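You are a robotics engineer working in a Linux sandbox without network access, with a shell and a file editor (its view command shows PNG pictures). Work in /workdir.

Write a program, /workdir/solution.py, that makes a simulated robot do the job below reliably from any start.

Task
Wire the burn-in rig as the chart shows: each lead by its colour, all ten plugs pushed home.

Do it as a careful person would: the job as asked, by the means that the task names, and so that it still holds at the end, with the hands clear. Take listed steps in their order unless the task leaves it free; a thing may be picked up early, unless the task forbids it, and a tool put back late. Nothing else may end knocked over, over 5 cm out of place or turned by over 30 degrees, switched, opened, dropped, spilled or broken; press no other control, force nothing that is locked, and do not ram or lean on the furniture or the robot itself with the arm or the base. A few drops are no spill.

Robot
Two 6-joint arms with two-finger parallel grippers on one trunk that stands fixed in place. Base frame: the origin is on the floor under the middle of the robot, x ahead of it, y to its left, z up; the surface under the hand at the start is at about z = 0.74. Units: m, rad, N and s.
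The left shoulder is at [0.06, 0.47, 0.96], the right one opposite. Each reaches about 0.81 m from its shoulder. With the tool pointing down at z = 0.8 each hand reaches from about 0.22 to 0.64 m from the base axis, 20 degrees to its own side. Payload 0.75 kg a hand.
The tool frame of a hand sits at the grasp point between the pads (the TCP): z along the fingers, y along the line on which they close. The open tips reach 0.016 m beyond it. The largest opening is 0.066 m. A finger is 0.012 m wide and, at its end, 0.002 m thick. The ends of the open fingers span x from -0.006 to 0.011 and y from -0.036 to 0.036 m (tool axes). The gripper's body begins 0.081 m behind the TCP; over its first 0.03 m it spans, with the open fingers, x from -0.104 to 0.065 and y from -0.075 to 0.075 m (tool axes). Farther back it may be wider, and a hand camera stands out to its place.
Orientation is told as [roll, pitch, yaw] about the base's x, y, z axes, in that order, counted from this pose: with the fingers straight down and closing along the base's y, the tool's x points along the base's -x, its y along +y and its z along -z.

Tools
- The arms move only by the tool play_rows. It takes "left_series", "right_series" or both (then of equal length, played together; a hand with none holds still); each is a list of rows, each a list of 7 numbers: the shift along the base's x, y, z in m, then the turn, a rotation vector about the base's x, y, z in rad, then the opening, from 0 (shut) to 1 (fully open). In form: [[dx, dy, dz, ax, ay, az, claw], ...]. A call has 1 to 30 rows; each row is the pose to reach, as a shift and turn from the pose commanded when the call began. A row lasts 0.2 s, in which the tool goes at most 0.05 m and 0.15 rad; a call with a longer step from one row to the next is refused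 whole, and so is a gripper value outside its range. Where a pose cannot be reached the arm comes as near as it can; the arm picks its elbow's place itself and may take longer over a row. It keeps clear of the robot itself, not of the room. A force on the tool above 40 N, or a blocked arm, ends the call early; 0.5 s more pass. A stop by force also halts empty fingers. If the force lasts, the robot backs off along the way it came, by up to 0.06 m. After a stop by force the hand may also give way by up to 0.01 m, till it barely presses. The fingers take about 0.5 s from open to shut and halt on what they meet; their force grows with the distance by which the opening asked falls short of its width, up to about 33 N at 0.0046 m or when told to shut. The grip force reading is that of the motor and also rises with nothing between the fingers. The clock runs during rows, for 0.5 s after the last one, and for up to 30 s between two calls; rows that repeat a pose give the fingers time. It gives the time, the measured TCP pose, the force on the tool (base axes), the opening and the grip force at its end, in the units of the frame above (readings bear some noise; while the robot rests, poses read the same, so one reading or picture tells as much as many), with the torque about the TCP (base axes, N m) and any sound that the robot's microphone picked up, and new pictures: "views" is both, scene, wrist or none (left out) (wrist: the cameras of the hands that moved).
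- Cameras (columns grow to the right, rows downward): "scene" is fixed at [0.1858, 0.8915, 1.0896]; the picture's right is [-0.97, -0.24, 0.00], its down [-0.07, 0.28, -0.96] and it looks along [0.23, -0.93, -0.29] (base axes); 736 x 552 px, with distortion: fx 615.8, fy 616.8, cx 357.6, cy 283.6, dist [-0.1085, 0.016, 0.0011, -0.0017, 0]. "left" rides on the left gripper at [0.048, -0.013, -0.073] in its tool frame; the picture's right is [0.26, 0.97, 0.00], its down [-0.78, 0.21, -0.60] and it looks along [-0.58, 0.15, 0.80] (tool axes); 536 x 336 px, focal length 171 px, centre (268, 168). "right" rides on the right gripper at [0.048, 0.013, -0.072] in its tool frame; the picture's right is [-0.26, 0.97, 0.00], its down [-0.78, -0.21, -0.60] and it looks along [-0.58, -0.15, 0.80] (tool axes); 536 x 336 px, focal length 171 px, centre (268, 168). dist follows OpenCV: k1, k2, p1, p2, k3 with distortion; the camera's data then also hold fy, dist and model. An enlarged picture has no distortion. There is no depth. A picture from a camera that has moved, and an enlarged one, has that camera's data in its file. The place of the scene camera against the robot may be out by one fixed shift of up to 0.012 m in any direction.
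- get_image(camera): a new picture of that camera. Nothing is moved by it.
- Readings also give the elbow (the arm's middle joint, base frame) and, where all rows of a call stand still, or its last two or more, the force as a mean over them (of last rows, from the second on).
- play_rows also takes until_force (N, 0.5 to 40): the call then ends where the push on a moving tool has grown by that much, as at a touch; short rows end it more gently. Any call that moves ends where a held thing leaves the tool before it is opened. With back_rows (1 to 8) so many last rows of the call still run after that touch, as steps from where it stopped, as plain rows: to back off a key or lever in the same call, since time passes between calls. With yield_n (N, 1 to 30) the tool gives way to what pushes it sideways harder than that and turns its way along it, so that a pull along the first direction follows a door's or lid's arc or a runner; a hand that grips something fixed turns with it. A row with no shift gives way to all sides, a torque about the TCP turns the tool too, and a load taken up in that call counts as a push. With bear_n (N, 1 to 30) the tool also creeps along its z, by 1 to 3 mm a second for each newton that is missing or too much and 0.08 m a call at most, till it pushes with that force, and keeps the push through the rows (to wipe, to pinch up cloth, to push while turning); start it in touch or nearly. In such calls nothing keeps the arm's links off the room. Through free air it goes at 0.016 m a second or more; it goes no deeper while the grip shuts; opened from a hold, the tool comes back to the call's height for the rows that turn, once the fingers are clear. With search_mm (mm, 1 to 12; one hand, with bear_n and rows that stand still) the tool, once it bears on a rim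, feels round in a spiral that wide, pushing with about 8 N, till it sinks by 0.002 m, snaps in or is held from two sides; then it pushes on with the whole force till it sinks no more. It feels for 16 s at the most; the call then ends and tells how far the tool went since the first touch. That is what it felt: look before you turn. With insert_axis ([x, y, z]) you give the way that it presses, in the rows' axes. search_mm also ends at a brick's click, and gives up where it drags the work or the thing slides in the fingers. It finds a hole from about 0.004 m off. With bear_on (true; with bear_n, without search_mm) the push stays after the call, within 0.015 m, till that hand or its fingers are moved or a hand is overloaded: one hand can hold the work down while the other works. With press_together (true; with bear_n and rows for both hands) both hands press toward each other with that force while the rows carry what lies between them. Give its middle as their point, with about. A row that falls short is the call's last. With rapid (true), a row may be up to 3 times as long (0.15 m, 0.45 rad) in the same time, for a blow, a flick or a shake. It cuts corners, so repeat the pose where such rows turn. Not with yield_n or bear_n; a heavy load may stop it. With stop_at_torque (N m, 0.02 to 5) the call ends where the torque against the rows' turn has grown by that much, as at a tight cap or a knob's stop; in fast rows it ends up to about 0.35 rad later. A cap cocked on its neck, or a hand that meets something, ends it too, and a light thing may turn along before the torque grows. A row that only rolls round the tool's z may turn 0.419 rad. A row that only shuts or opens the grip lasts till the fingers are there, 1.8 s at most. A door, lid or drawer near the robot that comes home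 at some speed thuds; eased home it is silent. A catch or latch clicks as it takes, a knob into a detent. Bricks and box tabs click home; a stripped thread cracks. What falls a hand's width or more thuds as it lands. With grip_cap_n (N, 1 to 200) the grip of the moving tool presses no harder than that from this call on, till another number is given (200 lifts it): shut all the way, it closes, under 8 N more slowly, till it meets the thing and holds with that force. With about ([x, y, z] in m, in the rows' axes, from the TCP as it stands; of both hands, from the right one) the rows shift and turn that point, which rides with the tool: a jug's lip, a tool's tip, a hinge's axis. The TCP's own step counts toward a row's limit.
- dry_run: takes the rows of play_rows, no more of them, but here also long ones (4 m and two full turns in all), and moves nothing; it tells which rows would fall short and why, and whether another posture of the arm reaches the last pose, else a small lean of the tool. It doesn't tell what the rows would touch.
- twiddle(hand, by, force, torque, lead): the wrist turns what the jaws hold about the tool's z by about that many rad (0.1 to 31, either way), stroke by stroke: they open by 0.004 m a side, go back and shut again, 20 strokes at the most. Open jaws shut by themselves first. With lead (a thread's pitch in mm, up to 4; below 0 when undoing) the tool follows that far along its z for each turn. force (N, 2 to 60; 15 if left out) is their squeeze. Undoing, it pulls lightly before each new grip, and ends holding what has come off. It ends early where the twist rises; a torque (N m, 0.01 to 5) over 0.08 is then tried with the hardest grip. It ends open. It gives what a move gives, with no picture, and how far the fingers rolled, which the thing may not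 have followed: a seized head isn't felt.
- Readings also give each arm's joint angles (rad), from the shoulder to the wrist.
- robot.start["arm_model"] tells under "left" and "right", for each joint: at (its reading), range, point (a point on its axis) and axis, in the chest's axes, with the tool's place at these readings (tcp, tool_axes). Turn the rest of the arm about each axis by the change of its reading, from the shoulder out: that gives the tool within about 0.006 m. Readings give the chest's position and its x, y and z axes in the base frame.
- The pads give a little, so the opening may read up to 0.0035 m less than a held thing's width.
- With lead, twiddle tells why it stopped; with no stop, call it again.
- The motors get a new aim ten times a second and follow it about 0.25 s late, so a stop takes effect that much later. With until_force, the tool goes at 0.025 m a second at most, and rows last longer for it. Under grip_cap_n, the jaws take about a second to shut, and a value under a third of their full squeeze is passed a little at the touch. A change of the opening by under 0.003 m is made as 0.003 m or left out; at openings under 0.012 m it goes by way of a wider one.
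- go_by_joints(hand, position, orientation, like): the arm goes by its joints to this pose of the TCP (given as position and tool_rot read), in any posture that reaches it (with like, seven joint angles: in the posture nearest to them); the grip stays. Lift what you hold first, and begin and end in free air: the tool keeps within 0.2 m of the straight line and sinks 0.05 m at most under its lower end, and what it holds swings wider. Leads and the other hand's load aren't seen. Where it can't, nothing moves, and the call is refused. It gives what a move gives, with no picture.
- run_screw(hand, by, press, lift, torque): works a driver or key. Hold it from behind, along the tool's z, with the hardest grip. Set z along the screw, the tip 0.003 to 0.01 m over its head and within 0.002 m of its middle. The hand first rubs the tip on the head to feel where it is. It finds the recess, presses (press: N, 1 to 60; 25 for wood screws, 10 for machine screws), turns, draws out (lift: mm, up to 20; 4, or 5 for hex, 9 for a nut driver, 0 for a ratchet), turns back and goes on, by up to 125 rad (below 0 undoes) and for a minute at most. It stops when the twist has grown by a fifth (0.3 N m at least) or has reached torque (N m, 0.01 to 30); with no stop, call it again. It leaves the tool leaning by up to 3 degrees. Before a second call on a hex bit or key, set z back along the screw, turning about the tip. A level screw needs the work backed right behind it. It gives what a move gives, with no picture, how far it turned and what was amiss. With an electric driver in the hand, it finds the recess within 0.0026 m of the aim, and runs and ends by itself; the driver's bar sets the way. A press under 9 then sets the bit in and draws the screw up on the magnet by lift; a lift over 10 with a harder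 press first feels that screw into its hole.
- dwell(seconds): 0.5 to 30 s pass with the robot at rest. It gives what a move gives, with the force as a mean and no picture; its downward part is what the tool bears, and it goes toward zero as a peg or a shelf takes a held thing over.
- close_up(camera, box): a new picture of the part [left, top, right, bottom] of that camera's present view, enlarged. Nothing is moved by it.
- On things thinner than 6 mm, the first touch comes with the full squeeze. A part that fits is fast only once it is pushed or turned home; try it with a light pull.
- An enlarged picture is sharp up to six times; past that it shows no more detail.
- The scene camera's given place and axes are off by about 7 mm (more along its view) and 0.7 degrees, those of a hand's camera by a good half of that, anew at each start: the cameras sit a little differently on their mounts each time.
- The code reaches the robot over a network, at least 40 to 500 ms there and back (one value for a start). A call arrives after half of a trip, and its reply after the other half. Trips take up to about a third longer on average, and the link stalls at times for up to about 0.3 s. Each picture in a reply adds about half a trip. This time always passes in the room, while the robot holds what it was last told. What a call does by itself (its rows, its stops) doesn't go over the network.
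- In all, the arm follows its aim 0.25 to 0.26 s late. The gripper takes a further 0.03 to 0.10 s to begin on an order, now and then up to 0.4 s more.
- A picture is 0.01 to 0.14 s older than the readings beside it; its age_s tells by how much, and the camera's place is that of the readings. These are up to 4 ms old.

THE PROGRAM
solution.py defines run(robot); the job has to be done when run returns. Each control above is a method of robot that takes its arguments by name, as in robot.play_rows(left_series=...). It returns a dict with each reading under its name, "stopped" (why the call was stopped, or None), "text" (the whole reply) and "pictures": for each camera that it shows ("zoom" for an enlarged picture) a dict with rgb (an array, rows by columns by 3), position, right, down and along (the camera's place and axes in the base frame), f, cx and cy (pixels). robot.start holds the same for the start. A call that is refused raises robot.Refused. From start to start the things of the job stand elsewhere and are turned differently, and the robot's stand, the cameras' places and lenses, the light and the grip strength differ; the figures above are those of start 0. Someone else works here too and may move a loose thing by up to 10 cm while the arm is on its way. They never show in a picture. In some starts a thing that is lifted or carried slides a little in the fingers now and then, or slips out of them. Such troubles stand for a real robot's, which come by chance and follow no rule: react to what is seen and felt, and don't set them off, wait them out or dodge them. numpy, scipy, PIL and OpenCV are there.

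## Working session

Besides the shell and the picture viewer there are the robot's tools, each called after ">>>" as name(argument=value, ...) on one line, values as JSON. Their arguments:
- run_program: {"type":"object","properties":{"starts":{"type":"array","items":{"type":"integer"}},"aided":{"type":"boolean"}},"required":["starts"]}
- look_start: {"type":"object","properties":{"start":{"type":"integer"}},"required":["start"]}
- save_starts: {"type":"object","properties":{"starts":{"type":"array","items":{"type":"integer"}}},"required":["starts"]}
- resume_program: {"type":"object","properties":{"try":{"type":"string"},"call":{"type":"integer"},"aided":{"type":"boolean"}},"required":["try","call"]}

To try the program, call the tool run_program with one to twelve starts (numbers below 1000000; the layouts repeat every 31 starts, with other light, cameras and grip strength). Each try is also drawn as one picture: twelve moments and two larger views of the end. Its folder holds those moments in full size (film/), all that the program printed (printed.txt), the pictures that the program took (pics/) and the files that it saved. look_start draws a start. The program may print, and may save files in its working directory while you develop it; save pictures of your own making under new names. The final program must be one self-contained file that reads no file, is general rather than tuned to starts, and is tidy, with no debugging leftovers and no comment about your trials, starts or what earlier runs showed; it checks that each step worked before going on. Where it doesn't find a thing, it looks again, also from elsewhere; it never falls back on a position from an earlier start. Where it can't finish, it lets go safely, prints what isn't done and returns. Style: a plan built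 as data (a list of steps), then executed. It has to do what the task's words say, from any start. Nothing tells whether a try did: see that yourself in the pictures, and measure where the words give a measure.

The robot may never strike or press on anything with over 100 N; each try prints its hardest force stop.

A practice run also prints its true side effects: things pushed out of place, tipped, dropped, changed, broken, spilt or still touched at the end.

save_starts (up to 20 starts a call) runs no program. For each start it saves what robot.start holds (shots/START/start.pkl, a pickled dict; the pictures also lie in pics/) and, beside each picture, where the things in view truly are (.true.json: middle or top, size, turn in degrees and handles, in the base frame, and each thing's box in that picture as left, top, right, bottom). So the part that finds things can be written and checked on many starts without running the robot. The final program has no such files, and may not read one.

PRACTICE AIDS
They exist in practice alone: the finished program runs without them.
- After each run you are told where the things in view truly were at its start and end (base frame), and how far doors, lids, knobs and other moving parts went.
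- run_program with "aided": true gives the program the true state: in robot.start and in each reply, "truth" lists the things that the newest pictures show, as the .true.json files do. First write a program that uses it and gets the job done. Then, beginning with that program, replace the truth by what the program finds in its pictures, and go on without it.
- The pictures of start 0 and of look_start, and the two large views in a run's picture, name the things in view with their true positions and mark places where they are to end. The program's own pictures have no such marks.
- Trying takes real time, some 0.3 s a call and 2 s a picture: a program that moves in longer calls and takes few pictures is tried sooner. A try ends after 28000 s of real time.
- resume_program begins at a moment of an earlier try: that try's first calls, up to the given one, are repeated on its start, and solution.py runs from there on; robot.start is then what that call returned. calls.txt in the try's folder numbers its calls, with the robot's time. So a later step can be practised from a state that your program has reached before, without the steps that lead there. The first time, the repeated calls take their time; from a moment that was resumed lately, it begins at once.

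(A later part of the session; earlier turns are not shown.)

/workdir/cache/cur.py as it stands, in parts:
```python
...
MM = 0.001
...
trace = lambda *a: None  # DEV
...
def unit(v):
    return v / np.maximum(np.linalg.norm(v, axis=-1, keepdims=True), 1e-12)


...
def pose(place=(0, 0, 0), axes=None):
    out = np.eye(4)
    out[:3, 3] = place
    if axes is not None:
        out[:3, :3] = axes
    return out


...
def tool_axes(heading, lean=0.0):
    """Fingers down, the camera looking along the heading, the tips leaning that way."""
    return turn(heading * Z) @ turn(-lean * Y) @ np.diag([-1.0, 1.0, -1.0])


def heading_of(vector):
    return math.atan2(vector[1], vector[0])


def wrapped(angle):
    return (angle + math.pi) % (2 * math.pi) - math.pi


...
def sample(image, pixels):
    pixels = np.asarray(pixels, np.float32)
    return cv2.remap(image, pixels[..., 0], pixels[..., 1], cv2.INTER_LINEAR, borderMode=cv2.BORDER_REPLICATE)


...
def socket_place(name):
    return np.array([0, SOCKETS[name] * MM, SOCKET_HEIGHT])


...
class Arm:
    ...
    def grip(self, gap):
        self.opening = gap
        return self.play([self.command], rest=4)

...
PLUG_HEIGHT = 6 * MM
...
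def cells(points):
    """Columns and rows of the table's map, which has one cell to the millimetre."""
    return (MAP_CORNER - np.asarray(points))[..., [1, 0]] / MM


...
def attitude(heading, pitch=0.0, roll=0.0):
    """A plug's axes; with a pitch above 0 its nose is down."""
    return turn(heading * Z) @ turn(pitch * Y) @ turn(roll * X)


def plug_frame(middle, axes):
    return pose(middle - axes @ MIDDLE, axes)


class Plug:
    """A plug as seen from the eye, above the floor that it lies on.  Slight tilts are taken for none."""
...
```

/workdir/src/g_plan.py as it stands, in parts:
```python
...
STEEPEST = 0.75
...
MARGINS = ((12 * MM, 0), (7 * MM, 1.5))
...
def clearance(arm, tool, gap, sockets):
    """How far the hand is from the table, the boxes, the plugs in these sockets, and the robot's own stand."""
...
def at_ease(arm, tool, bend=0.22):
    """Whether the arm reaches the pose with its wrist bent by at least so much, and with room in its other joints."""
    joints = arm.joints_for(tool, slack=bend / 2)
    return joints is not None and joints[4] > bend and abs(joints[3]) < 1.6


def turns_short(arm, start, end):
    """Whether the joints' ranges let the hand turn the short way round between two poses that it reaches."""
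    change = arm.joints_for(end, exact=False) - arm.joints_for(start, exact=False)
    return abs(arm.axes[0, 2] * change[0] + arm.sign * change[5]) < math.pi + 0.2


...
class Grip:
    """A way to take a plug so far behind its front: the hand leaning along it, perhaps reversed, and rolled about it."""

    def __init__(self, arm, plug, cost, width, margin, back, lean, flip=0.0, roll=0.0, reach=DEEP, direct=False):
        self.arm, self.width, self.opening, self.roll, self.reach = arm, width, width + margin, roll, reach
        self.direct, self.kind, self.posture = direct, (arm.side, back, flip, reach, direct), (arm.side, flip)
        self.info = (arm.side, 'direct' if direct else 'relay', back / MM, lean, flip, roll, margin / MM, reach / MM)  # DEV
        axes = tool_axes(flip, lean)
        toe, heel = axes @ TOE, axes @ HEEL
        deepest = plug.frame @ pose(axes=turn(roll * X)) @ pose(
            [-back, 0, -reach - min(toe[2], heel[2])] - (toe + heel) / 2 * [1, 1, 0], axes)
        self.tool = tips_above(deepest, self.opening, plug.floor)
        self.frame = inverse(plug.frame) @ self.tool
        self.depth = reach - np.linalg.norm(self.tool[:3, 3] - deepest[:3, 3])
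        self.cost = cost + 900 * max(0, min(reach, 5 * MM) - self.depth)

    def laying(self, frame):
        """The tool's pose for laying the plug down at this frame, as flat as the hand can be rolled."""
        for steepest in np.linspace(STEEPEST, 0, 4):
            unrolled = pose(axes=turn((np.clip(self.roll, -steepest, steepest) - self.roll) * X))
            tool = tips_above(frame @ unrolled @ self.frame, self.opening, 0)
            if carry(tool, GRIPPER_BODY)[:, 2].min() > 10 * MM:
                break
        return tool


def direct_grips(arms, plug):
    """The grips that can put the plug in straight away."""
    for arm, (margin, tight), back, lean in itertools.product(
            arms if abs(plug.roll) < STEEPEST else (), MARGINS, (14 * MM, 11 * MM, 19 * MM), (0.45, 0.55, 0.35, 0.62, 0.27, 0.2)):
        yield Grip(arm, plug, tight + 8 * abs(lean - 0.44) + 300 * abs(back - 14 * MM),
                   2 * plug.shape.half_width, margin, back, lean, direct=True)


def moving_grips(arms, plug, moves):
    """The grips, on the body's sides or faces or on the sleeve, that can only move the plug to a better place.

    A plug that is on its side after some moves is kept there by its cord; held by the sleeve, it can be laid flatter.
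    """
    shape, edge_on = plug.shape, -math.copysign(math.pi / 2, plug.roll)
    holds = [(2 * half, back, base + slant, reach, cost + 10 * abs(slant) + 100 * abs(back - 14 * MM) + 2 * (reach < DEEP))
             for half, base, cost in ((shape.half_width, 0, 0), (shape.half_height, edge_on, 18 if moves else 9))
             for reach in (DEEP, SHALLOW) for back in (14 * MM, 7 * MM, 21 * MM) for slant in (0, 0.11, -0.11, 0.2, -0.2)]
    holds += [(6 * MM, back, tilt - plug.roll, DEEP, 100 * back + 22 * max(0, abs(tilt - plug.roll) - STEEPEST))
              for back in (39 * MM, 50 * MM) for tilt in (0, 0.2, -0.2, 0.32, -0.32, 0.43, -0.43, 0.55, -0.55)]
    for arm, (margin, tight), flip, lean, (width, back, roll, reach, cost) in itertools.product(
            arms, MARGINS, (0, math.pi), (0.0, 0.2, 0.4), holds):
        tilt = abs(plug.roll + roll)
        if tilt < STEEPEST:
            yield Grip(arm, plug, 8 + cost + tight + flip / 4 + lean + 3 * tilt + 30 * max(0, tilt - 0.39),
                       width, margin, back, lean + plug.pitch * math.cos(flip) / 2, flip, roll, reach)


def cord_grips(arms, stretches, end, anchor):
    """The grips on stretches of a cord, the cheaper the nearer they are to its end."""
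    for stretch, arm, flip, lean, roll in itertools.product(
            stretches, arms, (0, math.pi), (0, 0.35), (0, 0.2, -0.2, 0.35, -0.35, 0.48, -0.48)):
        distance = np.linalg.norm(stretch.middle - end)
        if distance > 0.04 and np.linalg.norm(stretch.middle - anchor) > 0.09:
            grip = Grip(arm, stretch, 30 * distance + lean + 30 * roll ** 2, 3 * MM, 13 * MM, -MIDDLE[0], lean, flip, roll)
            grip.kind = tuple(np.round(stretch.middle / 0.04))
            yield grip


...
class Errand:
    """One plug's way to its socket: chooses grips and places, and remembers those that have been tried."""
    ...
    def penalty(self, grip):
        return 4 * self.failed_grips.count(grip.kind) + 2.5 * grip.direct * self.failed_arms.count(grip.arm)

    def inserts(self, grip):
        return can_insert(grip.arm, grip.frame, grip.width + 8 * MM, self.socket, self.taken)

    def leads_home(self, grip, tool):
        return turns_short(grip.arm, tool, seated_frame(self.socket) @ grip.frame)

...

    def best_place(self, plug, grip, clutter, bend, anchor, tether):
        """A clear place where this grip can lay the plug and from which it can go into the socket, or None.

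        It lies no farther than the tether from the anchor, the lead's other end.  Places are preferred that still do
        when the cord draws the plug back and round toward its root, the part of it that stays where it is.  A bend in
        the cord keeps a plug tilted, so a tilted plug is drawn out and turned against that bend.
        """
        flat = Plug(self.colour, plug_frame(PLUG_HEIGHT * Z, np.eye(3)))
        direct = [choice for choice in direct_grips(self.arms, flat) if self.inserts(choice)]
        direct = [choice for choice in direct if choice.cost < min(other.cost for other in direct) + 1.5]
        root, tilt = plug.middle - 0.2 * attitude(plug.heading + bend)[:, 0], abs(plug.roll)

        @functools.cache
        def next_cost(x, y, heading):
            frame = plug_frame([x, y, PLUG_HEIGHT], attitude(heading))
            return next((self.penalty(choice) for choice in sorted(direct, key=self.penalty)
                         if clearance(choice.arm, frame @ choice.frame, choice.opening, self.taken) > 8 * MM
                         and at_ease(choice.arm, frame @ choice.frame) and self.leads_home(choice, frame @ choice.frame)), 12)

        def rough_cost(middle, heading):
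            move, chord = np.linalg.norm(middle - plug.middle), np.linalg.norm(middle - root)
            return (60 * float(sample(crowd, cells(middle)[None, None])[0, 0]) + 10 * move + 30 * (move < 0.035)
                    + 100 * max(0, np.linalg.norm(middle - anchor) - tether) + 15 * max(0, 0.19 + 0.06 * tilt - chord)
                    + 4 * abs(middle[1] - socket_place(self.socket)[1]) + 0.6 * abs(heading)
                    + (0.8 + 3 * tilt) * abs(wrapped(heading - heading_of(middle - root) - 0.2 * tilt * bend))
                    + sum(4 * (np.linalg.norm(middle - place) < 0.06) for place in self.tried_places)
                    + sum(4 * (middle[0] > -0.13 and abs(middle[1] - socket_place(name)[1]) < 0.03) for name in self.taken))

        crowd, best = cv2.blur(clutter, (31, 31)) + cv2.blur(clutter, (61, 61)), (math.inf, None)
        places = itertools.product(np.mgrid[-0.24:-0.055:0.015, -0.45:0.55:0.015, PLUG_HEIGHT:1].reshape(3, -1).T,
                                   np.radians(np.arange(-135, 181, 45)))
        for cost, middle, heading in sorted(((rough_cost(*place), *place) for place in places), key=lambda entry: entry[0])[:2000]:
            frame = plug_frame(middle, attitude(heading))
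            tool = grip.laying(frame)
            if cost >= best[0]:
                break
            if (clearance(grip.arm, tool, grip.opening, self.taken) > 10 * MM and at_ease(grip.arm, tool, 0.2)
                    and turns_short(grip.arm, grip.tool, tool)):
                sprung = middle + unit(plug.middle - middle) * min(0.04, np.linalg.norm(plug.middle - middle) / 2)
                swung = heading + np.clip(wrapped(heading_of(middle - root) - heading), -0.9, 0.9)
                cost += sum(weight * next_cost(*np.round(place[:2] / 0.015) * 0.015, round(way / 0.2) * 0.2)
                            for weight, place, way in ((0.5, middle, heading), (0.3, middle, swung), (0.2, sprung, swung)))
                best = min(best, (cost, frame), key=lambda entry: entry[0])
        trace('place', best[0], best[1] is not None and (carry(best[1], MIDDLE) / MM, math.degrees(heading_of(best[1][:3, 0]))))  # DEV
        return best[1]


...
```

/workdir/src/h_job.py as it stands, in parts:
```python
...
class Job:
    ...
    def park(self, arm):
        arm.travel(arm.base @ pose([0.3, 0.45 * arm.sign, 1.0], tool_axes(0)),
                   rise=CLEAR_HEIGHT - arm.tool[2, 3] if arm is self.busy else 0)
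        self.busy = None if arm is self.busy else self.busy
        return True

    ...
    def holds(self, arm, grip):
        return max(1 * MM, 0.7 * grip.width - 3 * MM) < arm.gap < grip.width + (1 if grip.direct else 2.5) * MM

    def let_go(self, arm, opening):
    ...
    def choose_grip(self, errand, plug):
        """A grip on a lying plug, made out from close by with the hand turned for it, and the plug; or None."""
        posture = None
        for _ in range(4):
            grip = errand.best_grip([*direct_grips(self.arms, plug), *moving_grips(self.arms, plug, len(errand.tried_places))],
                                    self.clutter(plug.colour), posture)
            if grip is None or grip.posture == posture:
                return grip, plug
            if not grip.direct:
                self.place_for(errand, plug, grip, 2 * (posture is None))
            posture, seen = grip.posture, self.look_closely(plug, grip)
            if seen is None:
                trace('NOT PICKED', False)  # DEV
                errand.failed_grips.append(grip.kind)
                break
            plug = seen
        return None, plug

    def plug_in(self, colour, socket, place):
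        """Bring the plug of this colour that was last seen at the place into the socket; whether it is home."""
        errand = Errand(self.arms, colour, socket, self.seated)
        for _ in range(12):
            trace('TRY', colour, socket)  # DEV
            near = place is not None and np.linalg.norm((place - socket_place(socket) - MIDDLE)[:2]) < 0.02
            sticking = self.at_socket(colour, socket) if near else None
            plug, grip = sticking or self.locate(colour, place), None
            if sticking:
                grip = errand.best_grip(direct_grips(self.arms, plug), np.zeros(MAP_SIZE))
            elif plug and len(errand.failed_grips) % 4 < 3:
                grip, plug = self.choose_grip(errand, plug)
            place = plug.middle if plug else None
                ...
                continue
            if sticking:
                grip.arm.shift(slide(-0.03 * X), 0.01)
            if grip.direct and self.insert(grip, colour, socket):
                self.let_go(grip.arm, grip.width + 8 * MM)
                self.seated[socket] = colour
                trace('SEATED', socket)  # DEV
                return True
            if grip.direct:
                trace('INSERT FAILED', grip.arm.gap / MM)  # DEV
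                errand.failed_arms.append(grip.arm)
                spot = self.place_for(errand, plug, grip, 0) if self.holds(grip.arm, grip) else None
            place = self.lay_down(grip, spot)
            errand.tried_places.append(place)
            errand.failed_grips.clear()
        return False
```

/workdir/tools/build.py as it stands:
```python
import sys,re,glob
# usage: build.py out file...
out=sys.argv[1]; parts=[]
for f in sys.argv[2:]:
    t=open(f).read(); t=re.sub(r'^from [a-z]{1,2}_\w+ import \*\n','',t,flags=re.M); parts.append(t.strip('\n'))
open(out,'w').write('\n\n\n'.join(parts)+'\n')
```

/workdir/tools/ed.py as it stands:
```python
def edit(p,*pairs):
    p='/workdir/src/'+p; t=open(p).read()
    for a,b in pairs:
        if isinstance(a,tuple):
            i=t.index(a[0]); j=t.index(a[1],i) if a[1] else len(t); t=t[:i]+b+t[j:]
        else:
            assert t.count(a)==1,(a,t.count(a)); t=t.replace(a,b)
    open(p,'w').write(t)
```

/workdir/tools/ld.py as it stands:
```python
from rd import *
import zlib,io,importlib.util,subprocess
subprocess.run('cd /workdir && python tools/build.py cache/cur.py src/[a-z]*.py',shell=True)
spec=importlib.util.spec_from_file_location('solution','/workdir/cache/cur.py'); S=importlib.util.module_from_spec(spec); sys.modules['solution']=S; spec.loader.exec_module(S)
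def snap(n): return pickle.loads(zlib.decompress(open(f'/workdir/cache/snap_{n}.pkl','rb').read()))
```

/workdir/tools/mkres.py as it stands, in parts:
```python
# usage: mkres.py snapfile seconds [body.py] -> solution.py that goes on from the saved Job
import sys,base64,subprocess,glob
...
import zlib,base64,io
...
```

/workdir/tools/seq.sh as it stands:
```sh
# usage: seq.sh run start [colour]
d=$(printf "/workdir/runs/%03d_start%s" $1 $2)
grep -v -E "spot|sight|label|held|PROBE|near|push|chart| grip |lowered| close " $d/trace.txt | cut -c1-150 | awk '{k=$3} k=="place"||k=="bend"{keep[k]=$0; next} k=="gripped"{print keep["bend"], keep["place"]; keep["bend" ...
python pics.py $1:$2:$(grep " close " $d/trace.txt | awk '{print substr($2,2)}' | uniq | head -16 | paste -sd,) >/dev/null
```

```bash
cd /workdir/tools; cat > e.py <<'E'
from ed import edit
edit('g_plan.py',
("def __init__(self, arm, plug, cost, width, margin, back, lean, flip=0.0, roll=0.0, reach=DEEP, direct=False):\n        self.arm, self.width, self.opening, self.roll, self.reach = arm, width, width + margin, roll, reach\n",
 "def __init__(self, arm, plug, cost, width, margin, back, lean, flip=0.0, roll=0.0, reach=DEEP, past=0.0, direct=False):\n        self.arm, self.width, self.opening, self.roll, self.reach, self.past = arm, width, width + margin, roll, reach, past\n"),
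('''"""The tool's pose for laying the plug down at this frame, as flat as the hand can be rolled."""''',
 '''"""The tool's pose for laying the plug down at this frame, rolled so far past flat if the hand can be."""'''),
("(np.clip(self.roll, -steepest, steepest) - self.roll)","(np.clip(self.roll + self.past, -steepest, steepest) - self.roll)"),
("arms if abs(plug.roll) < STEEPEST else ()","arms if abs(plug.roll) < 0.9 else ()"),
(('def moving_grips(','def cord_grips('), '''def moving_grips(arms, plug, moved):
    """The grips, on the body's sides or faces or on the sleeve, that can only move the plug to a better place.

    A plug that is tilted though it has been moved is kept so by its cord.  It is to be rolled past flat, which
    takes a grip on the sleeve.
    """
    shape, edge_on, past = plug.shape, -math.copysign(math.pi / 2, plug.roll), -plug.roll * moved
    holds = [(2 * half, back, base + slant, reach, 10 * abs(slant) + 100 * abs(back - 14 * MM) + 2 * (reach < DEEP)
              + (22 if moved else 11) * max(0, abs(base + past) - STEEPEST))
             for half, base in ((shape.half_width, 0), (shape.half_height, edge_on))
             for reach in (DEEP, SHALLOW) for back in (14 * MM, 7 * MM, 21 * MM) for slant in (0, 0.11, -0.11, 0.2, -0.2)]
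    holds += [(6 * MM, back, tilt - plug.roll, DEEP, 100 * back + 22 * max(0, abs(tilt - plug.roll + past) - STEEPEST))
              for back in (39 * MM, 50 * MM) for tilt in (0, 0.2, -0.2, 0.32, -0.32, 0.43, -0.43, 0.55, -0.55)]
    for arm, (margin, tight), flip, lean, (width, back, roll, reach, cost) in itertools.product(
            arms, MARGINS, (0, math.pi), (0.0, 0.2, 0.4), holds):
        tilt = abs(plug.roll + roll)
        if tilt < STEEPEST:
            yield Grip(arm, plug, 8 + cost + tight + flip / 4 + lean + 3 * tilt + 30 * max(0, tilt - 0.39),
                       width, margin, back, lean + plug.pitch * math.cos(flip) / 2, flip, roll, reach, past)


'''),
("        flat = Plug(self.colour, plug_frame(PLUG_HEIGHT * Z, np.eye(3)))\n","        flat = Plug(self.colour, plug_frame(PLUG_HEIGHT * Z, np.eye(3)))\n"),
("            move, chord = np.linalg.norm(middle - plug.middle), np.linalg.norm(middle - root)\n",
 "            move, chord = np.linalg.norm(middle - plug.middle), np.linalg.norm(middle - root)\n            fold = abs(wrapped(heading - heading_of(middle - root) - 0.2 * tilt * bend))\n            backward = (plug.middle - middle) @ plug.frame[:3, 0]\n"),
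("                    + (0.8 + 3 * tilt) * abs(wrapped(heading - heading_of(middle - root) - 0.2 * tilt * bend))\n",
 "                    + (0.8 + 3 * tilt) * fold + 8 * max(0, fold - 1.1) + 25 * max(0, backward - 0.06)\n"))
edit('h_job.py',
("len(errand.tried_places))]","bool(errand.tried_places))]"),
("        return max(1 * MM, 0.7 * grip.width - 3 * MM) < arm.gap < grip.width + (1 if grip.direct else 2.5) * MM\n",
 "        if grip.direct:\n            return -2.5 * MM < arm.gap - grip.width < 1 * MM\n        return max(1 * MM, 0.7 * grip.width - 3 * MM) < arm.gap < grip.width + 2.5 * MM\n"),
("pose([0.3, 0.45 * arm.sign, 1.0], tool_axes(0))","pose([0.33, 0.45 * arm.sign, 1.0], tool_axes(0, 0.4))"))
edit('h_job.py',("        errand = Errand(self.arms, colour, socket, self.seated)\n","        errand = Errand(self.arms, colour, socket, self.seated)\n        errand.tried_places += getattr(self, 'hack', [])  # DEV\n"))
E
python e.py; cat > /tmp/b3.py <<'E'
def body(job,colour,socket,place):
    job.hack=[np.array([-.146,.305,0])]; print(job.plug_in(colour,socket,place))
E
python mkres.py ../cache/snap_38_28_367.pkl 400 /tmp/b3.py; cd ..; python -c "import solution"
```

```text
(no output)
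```

>>> resume_program(try="038_start28", call=367)

```text
start 28: the program ran to its end; ended at 1053 s after 217 calls; force stops 0; side effects: burn yellow lead b is still touched; picture: runs/039_start28/film.png
truly, at the start (base frame, m): red lead middle [0.267, 0.094, 0.743]; red plug middle [0.238, 0.364, 0.746], turned 6.0 degrees; red plug middle [0.296, -0.176, 0.746], turned -174.0 degrees; yellow lead middle [0.41, 0.059, 0.744]; yellow plug middle [0.391, 0.286, 0.746], turned -7.0 degrees; yellow plug middle [0.431, -0.169, 0.746], turned 178.0 degrees; green lead middle [0.273, -0.177, 0.743]; green plug middle [0.224, 0.089, 0.746], turned 10.0 degrees; green plug middle [0.322, -0.445, 0.746], turned -170.0 degrees; blue lead middle [0.387, -0.086, 0.743]; blue plug middle [0.419, 0.182, 0.746], turned -2.0 degrees; blue plug middle [0.366, -0.355, 0.746], turned 175.0 degrees; white lead middle [0.389, 0.008, 0.743]; white plug middle [0.353, 0.362, 0.746], turned 7.0 degrees; white plug middle [0.432, -0.345, 0.746], turned -173.0 degrees
truly, at the end (base frame, m): red lead middle [0.261, 0.089, 0.747]; red plug middle [0.237, 0.328, 0.746], turned -26.0 degrees; red plug middle [0.36, -0.147, 0.746], turned -179.0 degrees; yellow lead middle [0.358, 0.094, 0.75]; yellow plug middle [0.423, 0.206, 0.746], turned 158.0 degrees; yellow plug middle [0.434, 0.084, 0.771], turned -90.0 degrees; green lead middle [0.273, -0.178, 0.743]; green plug middle [0.224, 0.09, 0.746], turned 10.0 degrees; green plug middle [0.322, -0.445, 0.746], turned -170.0 degrees; blue lead middle [0.401, -0.086, 0.743]; blue plug middle [0.442, 0.183, 0.746], turned -8.0 degrees; blue plug middle [0.366, -0.355, 0.746], turned 175.0 degrees; white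 lead middle [0.369, 0.124, 0.749]; white plug middle [0.318, 0.459, 0.746], turned -174.0 degrees; white plug middle [0.444, -0.084, 0.77], turned -90.0 degrees; wiring chart middle [0.827, 0.096, 0.873], turned -88.0 degrees
CAP
```

```bash
cd /workdir/tools; sh seq.sh 39 28 | cut -c1-170; grep -E "held|near" ../runs/039_start28/trace.txt | cut -c1-120
```

```text
 668 #7 GRIP [-147.9 320.9 10.9] 41.05 0.00 -0.69 (left relay 39.00 0.40 3.14 0.49 12.00 8.50)
 668 #7 bend 0.80  668 #7 place 4.16 ([-150. 240. 6.] 90.00)
683 #7 gripped 5.70
 701 #7 laid 5.10 [ 1. -1.9 1.4 -2.7 -7.6 11.4]
 716 #35 GRIP [-151.6 234.6 11. ] 34.60 0.00 -0.72 (left relay 39.00 0.00 0 0.52 12.00 8.50)
 716 #35 bend 0.75  716 #35 place 3.34 ([-180. 180. 6.] 90.00)
732 #35 gripped 6.20
 746 #35 laid 6.20 [-0.4 0.6 0.2 -1.4 -2.1 11.7]
 765 #61 GRIP [-183.1 183.8 11.3] 70.69 0.00 -0.65 (left relay 39.00 0.20 3.14 0.65 12.00 8.50)
 765 #61 bend 0.50  765 #61 place 3.88 ([-180. 120. 6.] 90.00)
776 #61 gripped 5.90
 790 #61 laid 5.90 [-1.1 1.4 1.2 3.4 -3.1 7.6]
 814 #85 GRIP [-188.5 124.8 11.5] 66.38 0.00 -1.14 (left relay 39.00 0.20 3.14 1.14 12.00 8.50)
 814 #85 bend 0.60  814 #85 place 5.66 ([-180. 390. 6.] 90.00)
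826 #85 gripped 6.20
 850 #85 laid 6.20 [-0.9 1.6 0.5 2.6 -5. 9.8]
 864 #108 GRIP [-174.3 389.4 10.9] 70.39 0.00 -0.68 (left relay 39.00 0.00 0 0.68 12.00 8.50)
 864 #108 bend 0.50  864 #108 place 8.97 ([-105. 180. 6.] 0.00)
879 #108 gripped 6.20
 902 #108 laid 6.20 [-2.5 0.6 -1.7 4.8 2.4 -5.8]
 915 #135 GRIP [-107.9 182.5 11. ] -4.86 0.00 -0.85 (left relay 39.00 0.00 0 0.42 12.00 8.50)
 915 #135 bend 0.65  915 #135 place 5.39 ([-90. 75. 6.] -45.00)
929 #135 gripped 6.20
 945 #135 laid 6.20 [ 0.4 0.1 1.5 -6.5 -4.1 -3.3]
 963 #159 GRIP [-88.5 79.3 14.5] -66.11 0.00 -0.71 (left relay 14.00 0.40 0 0.20 12.00 1.50)
 963 #159 bend 0.65  963 #159 place 4.50 ([-90. -0. 6.] -45.00)
984 #159 gripped 18.60
1004 #159 laid 18.60 [ -1.1 -2.2 7.2 -8.1 -11. -9.7]
1024 #195 GRIP [-94. 9.8 8.1] -90.22 0.20 0.00 (left direct 14.00 0.45 0.00 0.00 12.00 8.50)
1034 #195 gripped 18.90
1043 #206 held 0.86 [ -1.1 -0.1 0.4 -16.5 13.2 -11.5]
1048 #212 held 0.85 [-0.7 -0.1 0.3 0.4 5.6 1.6]
1050 #212 near 14.50 [-16.7 0.1 -0.1 -3.7 3.5 -0. ] [-3.4 4.6 2.2]
1051 #212 near 12.50 [-13.1 -0.8 0.2 2.4 -4. -2.1] [-2.9 5.5 2.1]
1052 #212 near 11.00 [-9.9 0.4 -0.7 -3.6 1.9 -2.1] [-3.9 3.7 2. ]
1053 #212 near 10.00 [-8.9 -0.1 1. 1.7 2.3 0.4] [-4.4 5.2 2.7]
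```

View /workdir/v/t.png

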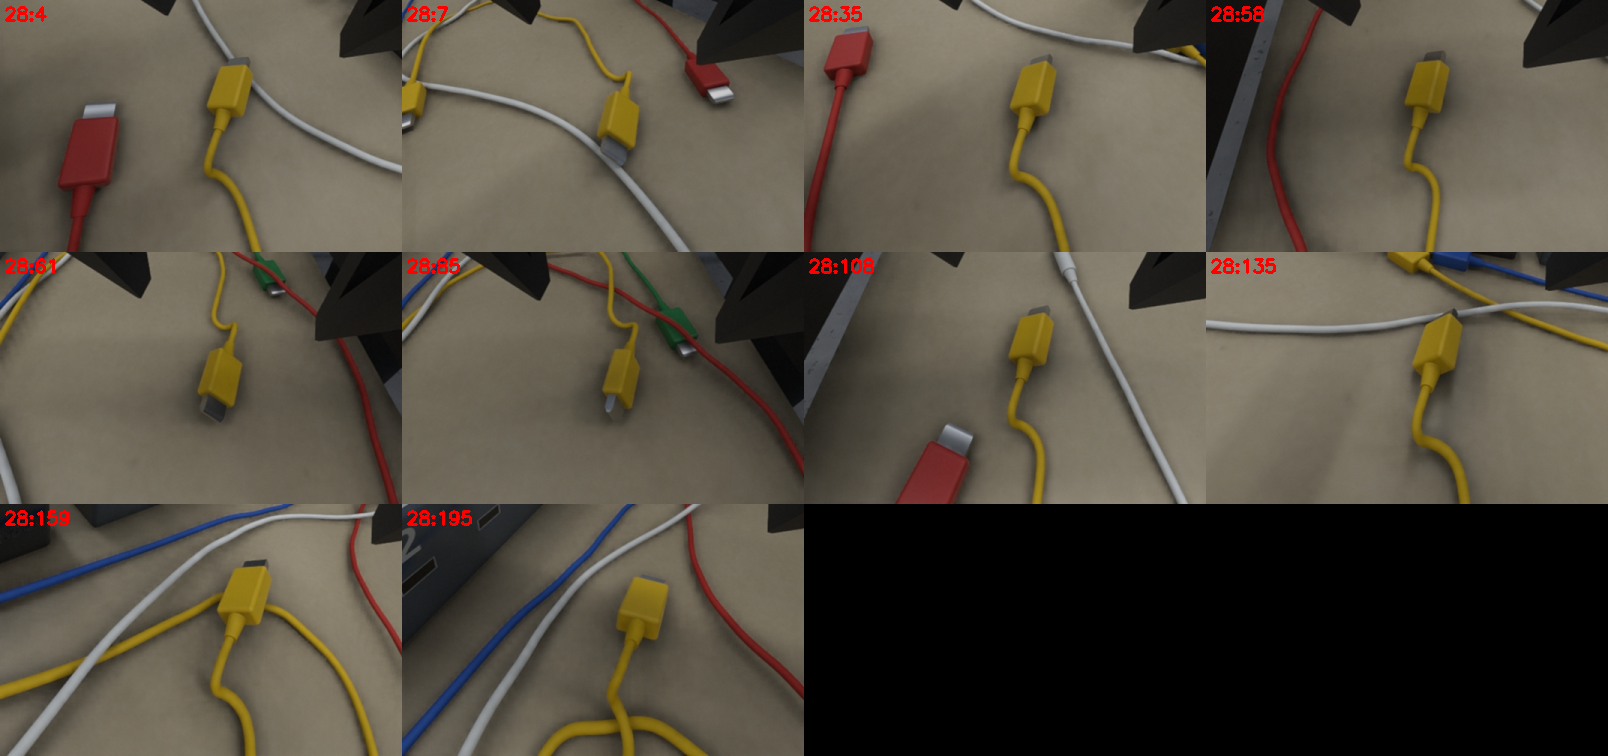

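```bash
cd /workdir/tools; cat > e.py <<'E'
from ed import edit
edit('g_plan.py',
(('    def best_place(','        trace(\'place\''), '''    def best_place(self, plug, grip, clutter, bend, anchor, tether):
        """A clear place where this grip can lay the plug and from which it can go into the socket, or None.

        It lies no farther than the tether from the anchor, the lead's other end.  Places are preferred that don't fold
        the cord, and that still do when it draws the plug back and round toward its root, the part of it that stays
        where it is.  A tilt that has outlasted a move comes from a kink: it will stay, and so will the cord's bend.
        """
        root, tilt = plug.middle - 0.2 * attitude(plug.heading + bend)[:, 0], abs(plug.roll)
        kinked = bool(self.tried_places) and 0.3 < tilt < 1.15
        roll = kinked * np.clip(plug.roll, -STEEPEST, STEEPEST)
        height = PLUG_HEIGHT + 6 * MM * abs(roll)
        laid = Plug(self.colour, plug_frame(height * Z, attitude(0, 0, roll)))
        direct = [choice for choice in direct_grips(self.arms, laid) if self.inserts(choice)]
        direct = [choice for choice in direct if choice.cost < min(other.cost for other in direct) + 1.5 + kinked]

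        @functools.cache
        def next_cost(x, y, heading):
            frame = plug_frame([x, y, height], attitude(heading, 0, roll))
            return next((self.penalty(choice) for choice in sorted(direct, key=self.penalty)
                         if clearance(choice.arm, frame @ choice.frame, choice.opening, self.taken) > 8 * MM
                         and at_ease(choice.arm, frame @ choice.frame) and self.leads_home(choice, frame @ choice.frame)),
                        24 if kinked else 12)

        def strain(middle, heading):
            return wrapped(heading - heading_of(middle - root) + kinked * bend)

        def rough_cost(middle, heading):
            move, chord, fold = np.linalg.norm(middle - plug.middle), np.linalg.norm(middle - root), abs(strain(middle, heading))
            return (60 * float(sample(crowd, cells(middle)[None, None])[0, 0]) + 10 * move + 30 * (move < 0.035)
                    + 100 * max(0, np.linalg.norm(middle - anchor) - tether) + 15 * max(0, 0.19 + 0.06 * tilt - chord)
                    + 4 * abs(middle[1] - socket_place(self.socket)[1]) + 0.6 * abs(heading) + (0.8 + 2 * tilt) * fold
                    + 8 * max(0, fold - 1.1) + 25 * max(0, (plug.middle - middle) @ unit(plug.middle - root) - 0.06)
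                    + sum(4 * (np.linalg.norm(middle - place) < 0.06) for place in self.tried_places)
                    + sum(4 * (middle[0] > -0.13 and abs(middle[1] - socket_place(name)[1]) < 0.03) for name in self.taken))

        crowd, best = cv2.blur(clutter, (31, 31)) + cv2.blur(clutter, (61, 61)), (math.inf, None)
        places = itertools.product(np.mgrid[-0.24:-0.055:0.015, -0.45:0.55:0.015, PLUG_HEIGHT:1].reshape(3, -1).T,
                                   np.radians(np.arange(-135, 181, 45)))
        for cost, middle, heading in sorted(((rough_cost(*place), *place) for place in places), key=lambda entry: entry[0])[:2000]:
            frame = plug_frame(middle, attitude(heading))
            tool = grip.laying(frame)
            if cost >= best[0]:
                break
            if (clearance(grip.arm, tool, grip.opening, self.taken) > 10 * MM and at_ease(grip.arm, tool, 0.2)
                    and turns_short(grip.arm, grip.tool, tool)):
                sprung = middle + unit(plug.middle - middle) * min(0.04, np.linalg.norm(plug.middle - middle) / 2)
                swung = heading - np.clip(strain(middle, heading), -0.9, 0.9)
                cost += sum(weight * next_cost(*np.round(place[:2] / 0.015) * 0.015, round(way / 0.2) * 0.2)
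                            for weight, place, way in ((0.5, middle, heading), (0.3, middle, swung), (0.2, sprung, swung)))
                best = min(best, (cost, frame), key=lambda entry: entry[0])
'''))
E
python e.py; cat > t1.py <<'E'
from ld import *
import time
job,c,s,place=snap('38_28_367'); MM=1e-3
S.trace=print
for r in (-.7,.7):
  for sock in ('SOURCE 1','SOURCE 3','DOCK B','DOCK C'):
    e=S.Errand(job.arms,c,sock,{}); print(r,sock)
    laid=S.Plug(c,S.plug_frame([0,0,.0105],S.attitude(0,0,r))); D=[g for g in S.direct_grips(job.arms,laid) if g.info[2]==14 and g.info[6]==12 and e.inserts(g)]
    print([(g.info[0][0],g.info[3]) for g in D])
    if sock!='SOURCE 1': continue
    for h in (-135,-90,-45,0,45,90,135):
        out=[]
        for x in (-.08,-.12,-.16,-.2):
            row=''
            for y in np.arange(.4,-.41,-.05):
                f=S.plug_frame([x,y,.0105],S.attitude(np.radians(h),0,r))
                row+=next((g.arm.side[0] for g in D if S.clearance(g.arm,f@g.frame,g.opening,{})>.008 and S.at_ease(g.arm,f@g.frame) and e.leads_home(g,f@g.frame)),'.')
            out.append(row)
        print('%4d'%h,' | '.join(out))
E
python t1.py
```

```text
-0.7 SOURCE 1
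[('l', 0.45), ('l', 0.55), ('l', 0.35), ('l', 0.62), ('l', 0.27), ('l', 0.2)]
-135 ................. | ................. | llllll........... | lllllll..........
 -90 ................. | ................. | lllllllll........ | llllllllll.......
 -45 l................ | l................ | llllllllllll..... | llllllllllll.....
   0 lll........l..... | ll.........l..... | l..........l..... | .................
  45 .........ll...... | ................. | ................. | .................
  90 ................. | ................. | ................. | .................
 135 .l............... | ................. | ................. | .................
-0.7 SOURCE 3
[('l', 0.45), ('l', 0.55), ('l', 0.35), ('l', 0.62), ('l', 0.27), ('l', 0.2), ('r', 0.45), ('r', 0.55), ('r', 0.35), ('r', 0.62), ('r', 0.27), ('r', 0.2)]
-0.7 DOCK B
[('l', 0.45), ('l', 0.55), ('l', 0.35), ('l', 0.62), ('l', 0.27), ('l', 0.2)]
-0.7 DOCK C
[('r', 0.45), ('r', 0.55), ('r', 0.35), ('r', 0.62), ('r', 0.27), ('r', 0.2)]
0.7 SOURCE 1
[('l', 0.45), ('l', 0.55), ('l', 0.35), ('l', 0.62), ('l', 0.27), ('l', 0.2)]
-135 ...........l..... | ................. | ................. | .................
 -90 .......llll...... | ................. | ................. | .................
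 -45 ..lllllll........ | ................. | ................. | .................
   0 lllllll.......... | lllllll.......... | lllllll.......... | .................
  45 ................. | ................. | llllll........... | lllllll..........
  90 ................. | ................. | lllllll.......... | lllllll..........
 135 ................. | ................. | llllllll......... | lllllll..........
0.7 SOURCE 3
[('l', 0.45), ('l', 0.55), ('l', 0.35), ('l', 0.62), ('l', 0.27), ('l', 0.2), ('r', 0.45), ('r', 0.55), ('r', 0.35), ('r', 0.62), ('r', 0.27), ('r', 0.2)]
0.7 DOCK B
[('l', 0.45), ('l', 0.55), ('l', 0.35), ('l', 0.62), ('l', 0.27), ('l', 0.2)]
0.7 DOCK C
[('r', 0.45), ('r', 0.55), ('r', 0.35), ('r', 0.62), ('r', 0.27), ('r', 0.2)]
```

```bash
cd /workdir/tools; python mkres.py ../cache/snap_38_28_367.pkl 400 /tmp/b3.py; cd ..; python -c "import solution"
```

```text
(no output)
```

>>> resume_program(try="038_start28", call=367)

```text
start 28: the program ran to its end; ended at 888 s after 130 calls; force stops 0; side effects: none; picture: runs/040_start28/film.png
truly, at the start (base frame, m): red lead middle [0.267, 0.094, 0.743]; red plug middle [0.238, 0.364, 0.746], turned 6.0 degrees; red plug middle [0.296, -0.176, 0.746], turned -174.0 degrees; yellow lead middle [0.41, 0.059, 0.744]; yellow plug middle [0.391, 0.286, 0.746], turned -7.0 degrees; yellow plug middle [0.431, -0.169, 0.746], turned 178.0 degrees; green lead middle [0.273, -0.177, 0.743]; green plug middle [0.224, 0.089, 0.746], turned 10.0 degrees; green plug middle [0.322, -0.445, 0.746], turned -170.0 degrees; blue lead middle [0.387, -0.086, 0.743]; blue plug middle [0.419, 0.182, 0.746], turned -2.0 degrees; blue plug middle [0.366, -0.355, 0.746], turned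 175.0 degrees; white lead middle [0.389, 0.008, 0.743]; white plug middle [0.353, 0.362, 0.746], turned 7.0 degrees; white plug middle [0.432, -0.345, 0.746], turned -173.0 degrees
truly, at the end (base frame, m): red lead middle [0.26, 0.089, 0.747]; red plug middle [0.236, 0.328, 0.746], turned -26.0 degrees; red plug middle [0.36, -0.147, 0.746], turned -179.0 degrees; yellow lead middle [0.324, 0.149, 0.747]; yellow plug middle [0.427, 0.224, 0.746], turned -88.0 degrees; yellow plug middle [0.443, 0.084, 0.77], turned -91.0 degrees; green lead middle [0.273, -0.178, 0.743]; green plug middle [0.224, 0.09, 0.746], turned 10.0 degrees; green plug middle [0.322, -0.445, 0.746], turned -170.0 degrees; blue lead middle [0.4, -0.086, 0.743]; blue plug middle [0.435, 0.184, 0.746], turned -7.0 degrees; blue plug middle [0.366, -0.355, 0.746], turned 175.0 degrees; white lead middle [0.361, 0.149, 0.752]; white plug middle [0.316, 0.479, 0.746], turned 31.0 degrees; white plug middle [0.444, -0.084, 0.77], turned -90.0 degrees; wiring chart middle [0.827, 0.096, 0.873], turned -88.0 degrees
True
```

```bash
cd /workdir/tools; sh seq.sh 40 28 | cut -c1-170; python snap.py 38:28 150
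```

```text
 681 #7 GRIP [-147.9 320.8 10.8] 40.99 0.00 -0.69 (left relay 39.00 0.40 3.14 0.49 12.00 8.50)
 681 #7 bend 0.80  681 #7 place 21.44 ([-165. 375. 6.] 0.00)
705 #7 gripped 5.90
 717 #7 laid 5.70 [ 0.2 1.2 0.8 1.5 -2.3 1.4]
 740 #29 GRIP [-164.1 380.3 11.5] 9.00 0.00 -0.88 (left relay 14.00 0.00 0 0.20 12.00 8.50)
 740 #29 bend 0.90  740 #29 place 4.98 ([-60. 435. 6.] -45.00)
760 #29 gripped 19.40
 774 #29 laid 19.40 [ 0.7 -0.1 0.3 2.4 -5.3 -4.3]
 790 #57 GRIP [-61.2 434.3 9.5] -37.97 0.00 -0.43 (left direct 14.00 0.45 0.00 0.00 12.00 8.50)
805 #57 gripped 18.90
 858 #75 no snap [-6.8 0.7 -1.8 -1.9 -1.1 -5.7]
 883 #109 HEARD snap
 884 #109 snap [ 1. 0.3 -0.3 4.9 0.2 4.6]
 888 #109 SEATED SOURCE 1
/workdir/cache/snap_38_28_182.pkl 182 ('TRY', 'yellow', 'SOURCE 1') 1474237
```

```bash
cd /workdir/tools; python mkres.py ../cache/snap_38_28_182.pkl 600 /tmp/b3.py; cd ..; python -c "import solution"
```

```text
(no output)
```

>>> resume_program(try="038_start28", call=182)

```text
start 28: the program ran to its end; ended at 821 s after 284 calls; force stops 0; side effects: none; picture: runs/041_start28/film.png
truly, at the start (base frame, m): red lead middle [0.267, 0.094, 0.743]; red plug middle [0.238, 0.364, 0.746], turned 6.0 degrees; red plug middle [0.296, -0.176, 0.746], turned -174.0 degrees; yellow lead middle [0.41, 0.059, 0.744]; yellow plug middle [0.391, 0.286, 0.746], turned -7.0 degrees; yellow plug middle [0.431, -0.169, 0.746], turned 178.0 degrees; green lead middle [0.273, -0.177, 0.743]; green plug middle [0.224, 0.089, 0.746], turned 10.0 degrees; green plug middle [0.322, -0.445, 0.746], turned -170.0 degrees; blue lead middle [0.387, -0.086, 0.743]; blue plug middle [0.419, 0.182, 0.746], turned -2.0 degrees; blue plug middle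 [0.366, -0.355, 0.746], turned 175.0 degrees; white lead middle [0.389, 0.008, 0.743]; white plug middle [0.353, 0.362, 0.746], turned 7.0 degrees; white plug middle [0.432, -0.345, 0.746], turned -173.0 degrees
truly, at the end (base frame, m): red lead middle [0.266, 0.09, 0.743]; red plug middle [0.238, 0.36, 0.746], turned 7.0 degrees; red plug middle [0.297, -0.18, 0.746], turned -173.0 degrees; yellow lead middle [0.304, 0.337, 0.748]; yellow plug middle [0.434, 0.218, 0.746], turned 88.0 degrees; yellow plug middle [0.331, 0.528, 0.75], turned -60.0 degrees; green lead middle [0.27, -0.178, 0.743]; green plug middle [0.223, 0.089, 0.746], turned 1.0 degrees; green plug middle [0.322, -0.445, 0.746], turned -170.0 degrees; blue lead middle [0.4, -0.086, 0.743]; blue plug middle [0.437, 0.184, 0.746], turned -7.0 degrees; blue plug middle [0.366, -0.355, 0.746], turned 175.0 degrees; white lead middle [0.356, 0.146, 0.752]; white plug middle [0.301, 0.476, 0.746], turned 22.0 degrees; white plug middle [0.444, -0.084, 0.77], turned -90.0 degrees
False
```

```bash
cd /workdir/tools; sh seq.sh 41 28 | cut -c1-170; python mkres.py ../cache/snap_28_20_375.pkl 600 /tmp/b3.py
```

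```text
 313 #0 HEARD thud
 323 #6 GRIP [-195.2 11.2 7.2] -40.33 0.00 0.00 (left relay 21.00 0.00 0 -0.20 12.00 8.50)
 323 #6 bend 2.20  323 #6 place 1.68 ([-135. 30. 6.] 45.00)
336 #6 gripped 11.10
 353 #6 laid 10.80 [-0.6 1.3 0.6 1.9 3.7 -0.2]
 377 #35 GRIP [-132.4 26.4 10.6] -2.57 0.00 -1.39 (left relay 39.00 0.00 0 0.96 12.00 8.50)
 377 #35 bend 1.50  377 #35 place 6.73 ([-180. 255. 6.] 90.00)
396 #35 gripped 6.50
 420 #35 laid 6.20 [-1.5 -1.1 0.7 -1.3 -6.9 4.7]
 431 #66 GRIP [-166.3 216.4 15.6] 64.64 0.95 -1.03 (left relay 39.00 0.88 0 0.60 12.00 8.50)
 431 #66 NOT PICKED True
 446 #71 GRIP [-167.3 216.8 10.8] 38.95 0.00 -1.35 (left relay 39.00 0.40 3.14 1.15 12.00 8.50)
 446 #71 bend 0.95  446 #71 place 3.47 ([-150. 180. 6.] 90.00)
461 #71 gripped 8.40
 479 #71 laid 8.40 [ 0.9 -0.3 2.5 -3.8 -6.7 4.7]
 497 #101 GRIP [-139.9 167.9 9.8] 43.23 0.00 -1.41 (left relay 39.00 0.00 0 1.21 12.00 8.50)
 497 #101 bend 0.85  497 #101 place 5.02 ([-180. 405. 6.] 90.00)
512 #101 gripped 6.20
 532 #101 laid 6.20 [ 0.1 1.2 1.8 2.3 -0.2 7.8]
 543 #124 GRIP [-169.7 377.8 14.7] 48.30 0.73 -1.45 (left relay 39.00 0.36 0 1.02 12.00 8.50)
 543 #124 bend 0.55  543 #124 place 6.10 ([-60. 300. 6.] 0.00)
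560 #124 gripped 0.00
 563 #124 NOT PICKED True
 570 #141 GRIP [-170. 378.6 9.9] 43.62 0.00 -1.44 (left relay 14.00 0.00 0 1.57 12.00 8.50)
 570 #141 bend 0.80  570 #141 place 8.46 ([-165. 330. 6.] 90.00)
582 #141 gripped 10.80
 597 #141 laid 10.80 [-0.9 -1.5 1.5 5.8 -7.2 0.7]
 620 #169 GRIP [-163.4 324.1 10.3] 42.63 0.00 -1.39 (left relay 39.00 0.40 3.14 1.19 12.00 8.50)
 620 #169 bend 0.80  620 #169 place 3.92 ([-165. 465. 6.] 90.00)
632 #169 gripped 5.40
 648 #169 laid 5.40 [ 0.7 -0.9 1.9 -0.1 2.9 3.4]
 667 #191 GRIP [-157.6 457.6 9.5] 34.84 0.00 -1.41 (left relay 39.00 0.00 0 1.41 12.00 8.50)
 667 #191 bend 0.80  667 #191 place 8.99 ([-180. 405. 6.] 90.00)
678 #191 gripped 7.80
 695 #191 laid 7.80 [-1.8 0.5 0.2 5.4 4.6 2.5]
 709 #215 GRIP [-168.4 400.3 9.5] 28.99 0.00 -1.51 (left relay 14.00 0.00 0 1.57 12.00 8.50)
 709 #215 bend 0.80  709 #215 place 5.55 ([-90. 510. 6.] 90.00)
722 #215 gripped 10.80
 741 #215 laid 10.80 [-2.2 -0.9 1.4 1.2 3. 0.1]
 752 #239 GRIP [-79.1 518.7 9.2] 19.96 0.00 -1.52 (left relay 39.00 0.00 0 1.09 12.00 8.50)
 752 #239 bend 0.80  752 #239 place 6.27 ([-150. 525. 6.] 90.00)
770 #239 gripped 6.20
 788 #239 laid 6.20 [ 0.1 0.7 1.8 5.7 -9.4 2.3]
 799 #268 GRIP [-126.9 526.4 9. ] 38.10 0.00 -1.54 (left relay 39.00 0.00 0 1.11 12.00 8.50)
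 799 #268 bend 0.75  799 #268 place 8.65 ([-165. 525. 6.] 90.00)
818 #268 gripped 11.90
 821 #268 NOT PICKED True
```

>>> resume_program(try="028_start20", call=375)

```text
start 20: the program ran to its end; ended at 1265 s after 257 calls; force stops 0; side effects: none; picture: runs/042_start20/film.png
truly, at the start (base frame, m): red lead middle [0.251, -0.062, 0.743]; red plug middle [0.301, 0.205, 0.746], turned -10.0 degrees; red plug middle [0.202, -0.329, 0.746], turned 170.0 degrees; yellow lead middle [0.421, -0.069, 0.743]; yellow plug middle [0.425, 0.163, 0.746], turned -1.0 degrees; yellow plug middle [0.417, -0.3, 0.746], turned 179.0 degrees; green lead middle [0.381, -0.262, 0.745]; green plug middle [0.381, 0.008, 0.752], turned 7.0 degrees; green plug middle [0.355, -0.532, 0.746], turned 173.0 degrees; blue lead middle [0.384, -0.162, 0.743]; blue plug middle [0.357, 0.108, 0.746], turned 7.0 degrees; blue plug middle [0.401, -0.433, 0.746], turned -175.0 degrees; white lead middle [0.354, -0.103, 0.742]; white plug middle [0.391, 0.237, 0.746], turned 16.0 degrees; white plug middle [0.314, -0.449, 0.746], turned 174.0 degrees
truly, at the end (base frame, m): red lead middle [0.248, -0.052, 0.743]; red plug middle [0.303, 0.213, 0.746], turned -17.0 degrees; red plug middle [0.204, -0.319, 0.746], turned 169.0 degrees; yellow lead middle [0.291, 0.05, 0.757]; yellow plug middle [0.222, 0.068, 0.746], turned 64.0 degrees; yellow plug middle [0.443, -0.016, 0.77], turned -89.0 degrees; green lead middle [0.345, -0.12, 0.753]; green plug middle [0.443, -0.141, 0.77], turned -92.0 degrees; green plug middle [0.316, -0.326, 0.746], turned -174.0 degrees; blue lead middle [0.333, -0.206, 0.753]; blue plug middle [0.443, -0.058, 0.77],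 turned -91.0 degrees; blue plug middle [0.443, -0.385, 0.77], turned -90.0 degrees; white lead middle [0.335, -0.108, 0.743]; white plug middle [0.347, 0.225, 0.746], turned 19.0 degrees; white plug middle [0.314, -0.448, 0.746], turned -176.0 degrees
CAP
```

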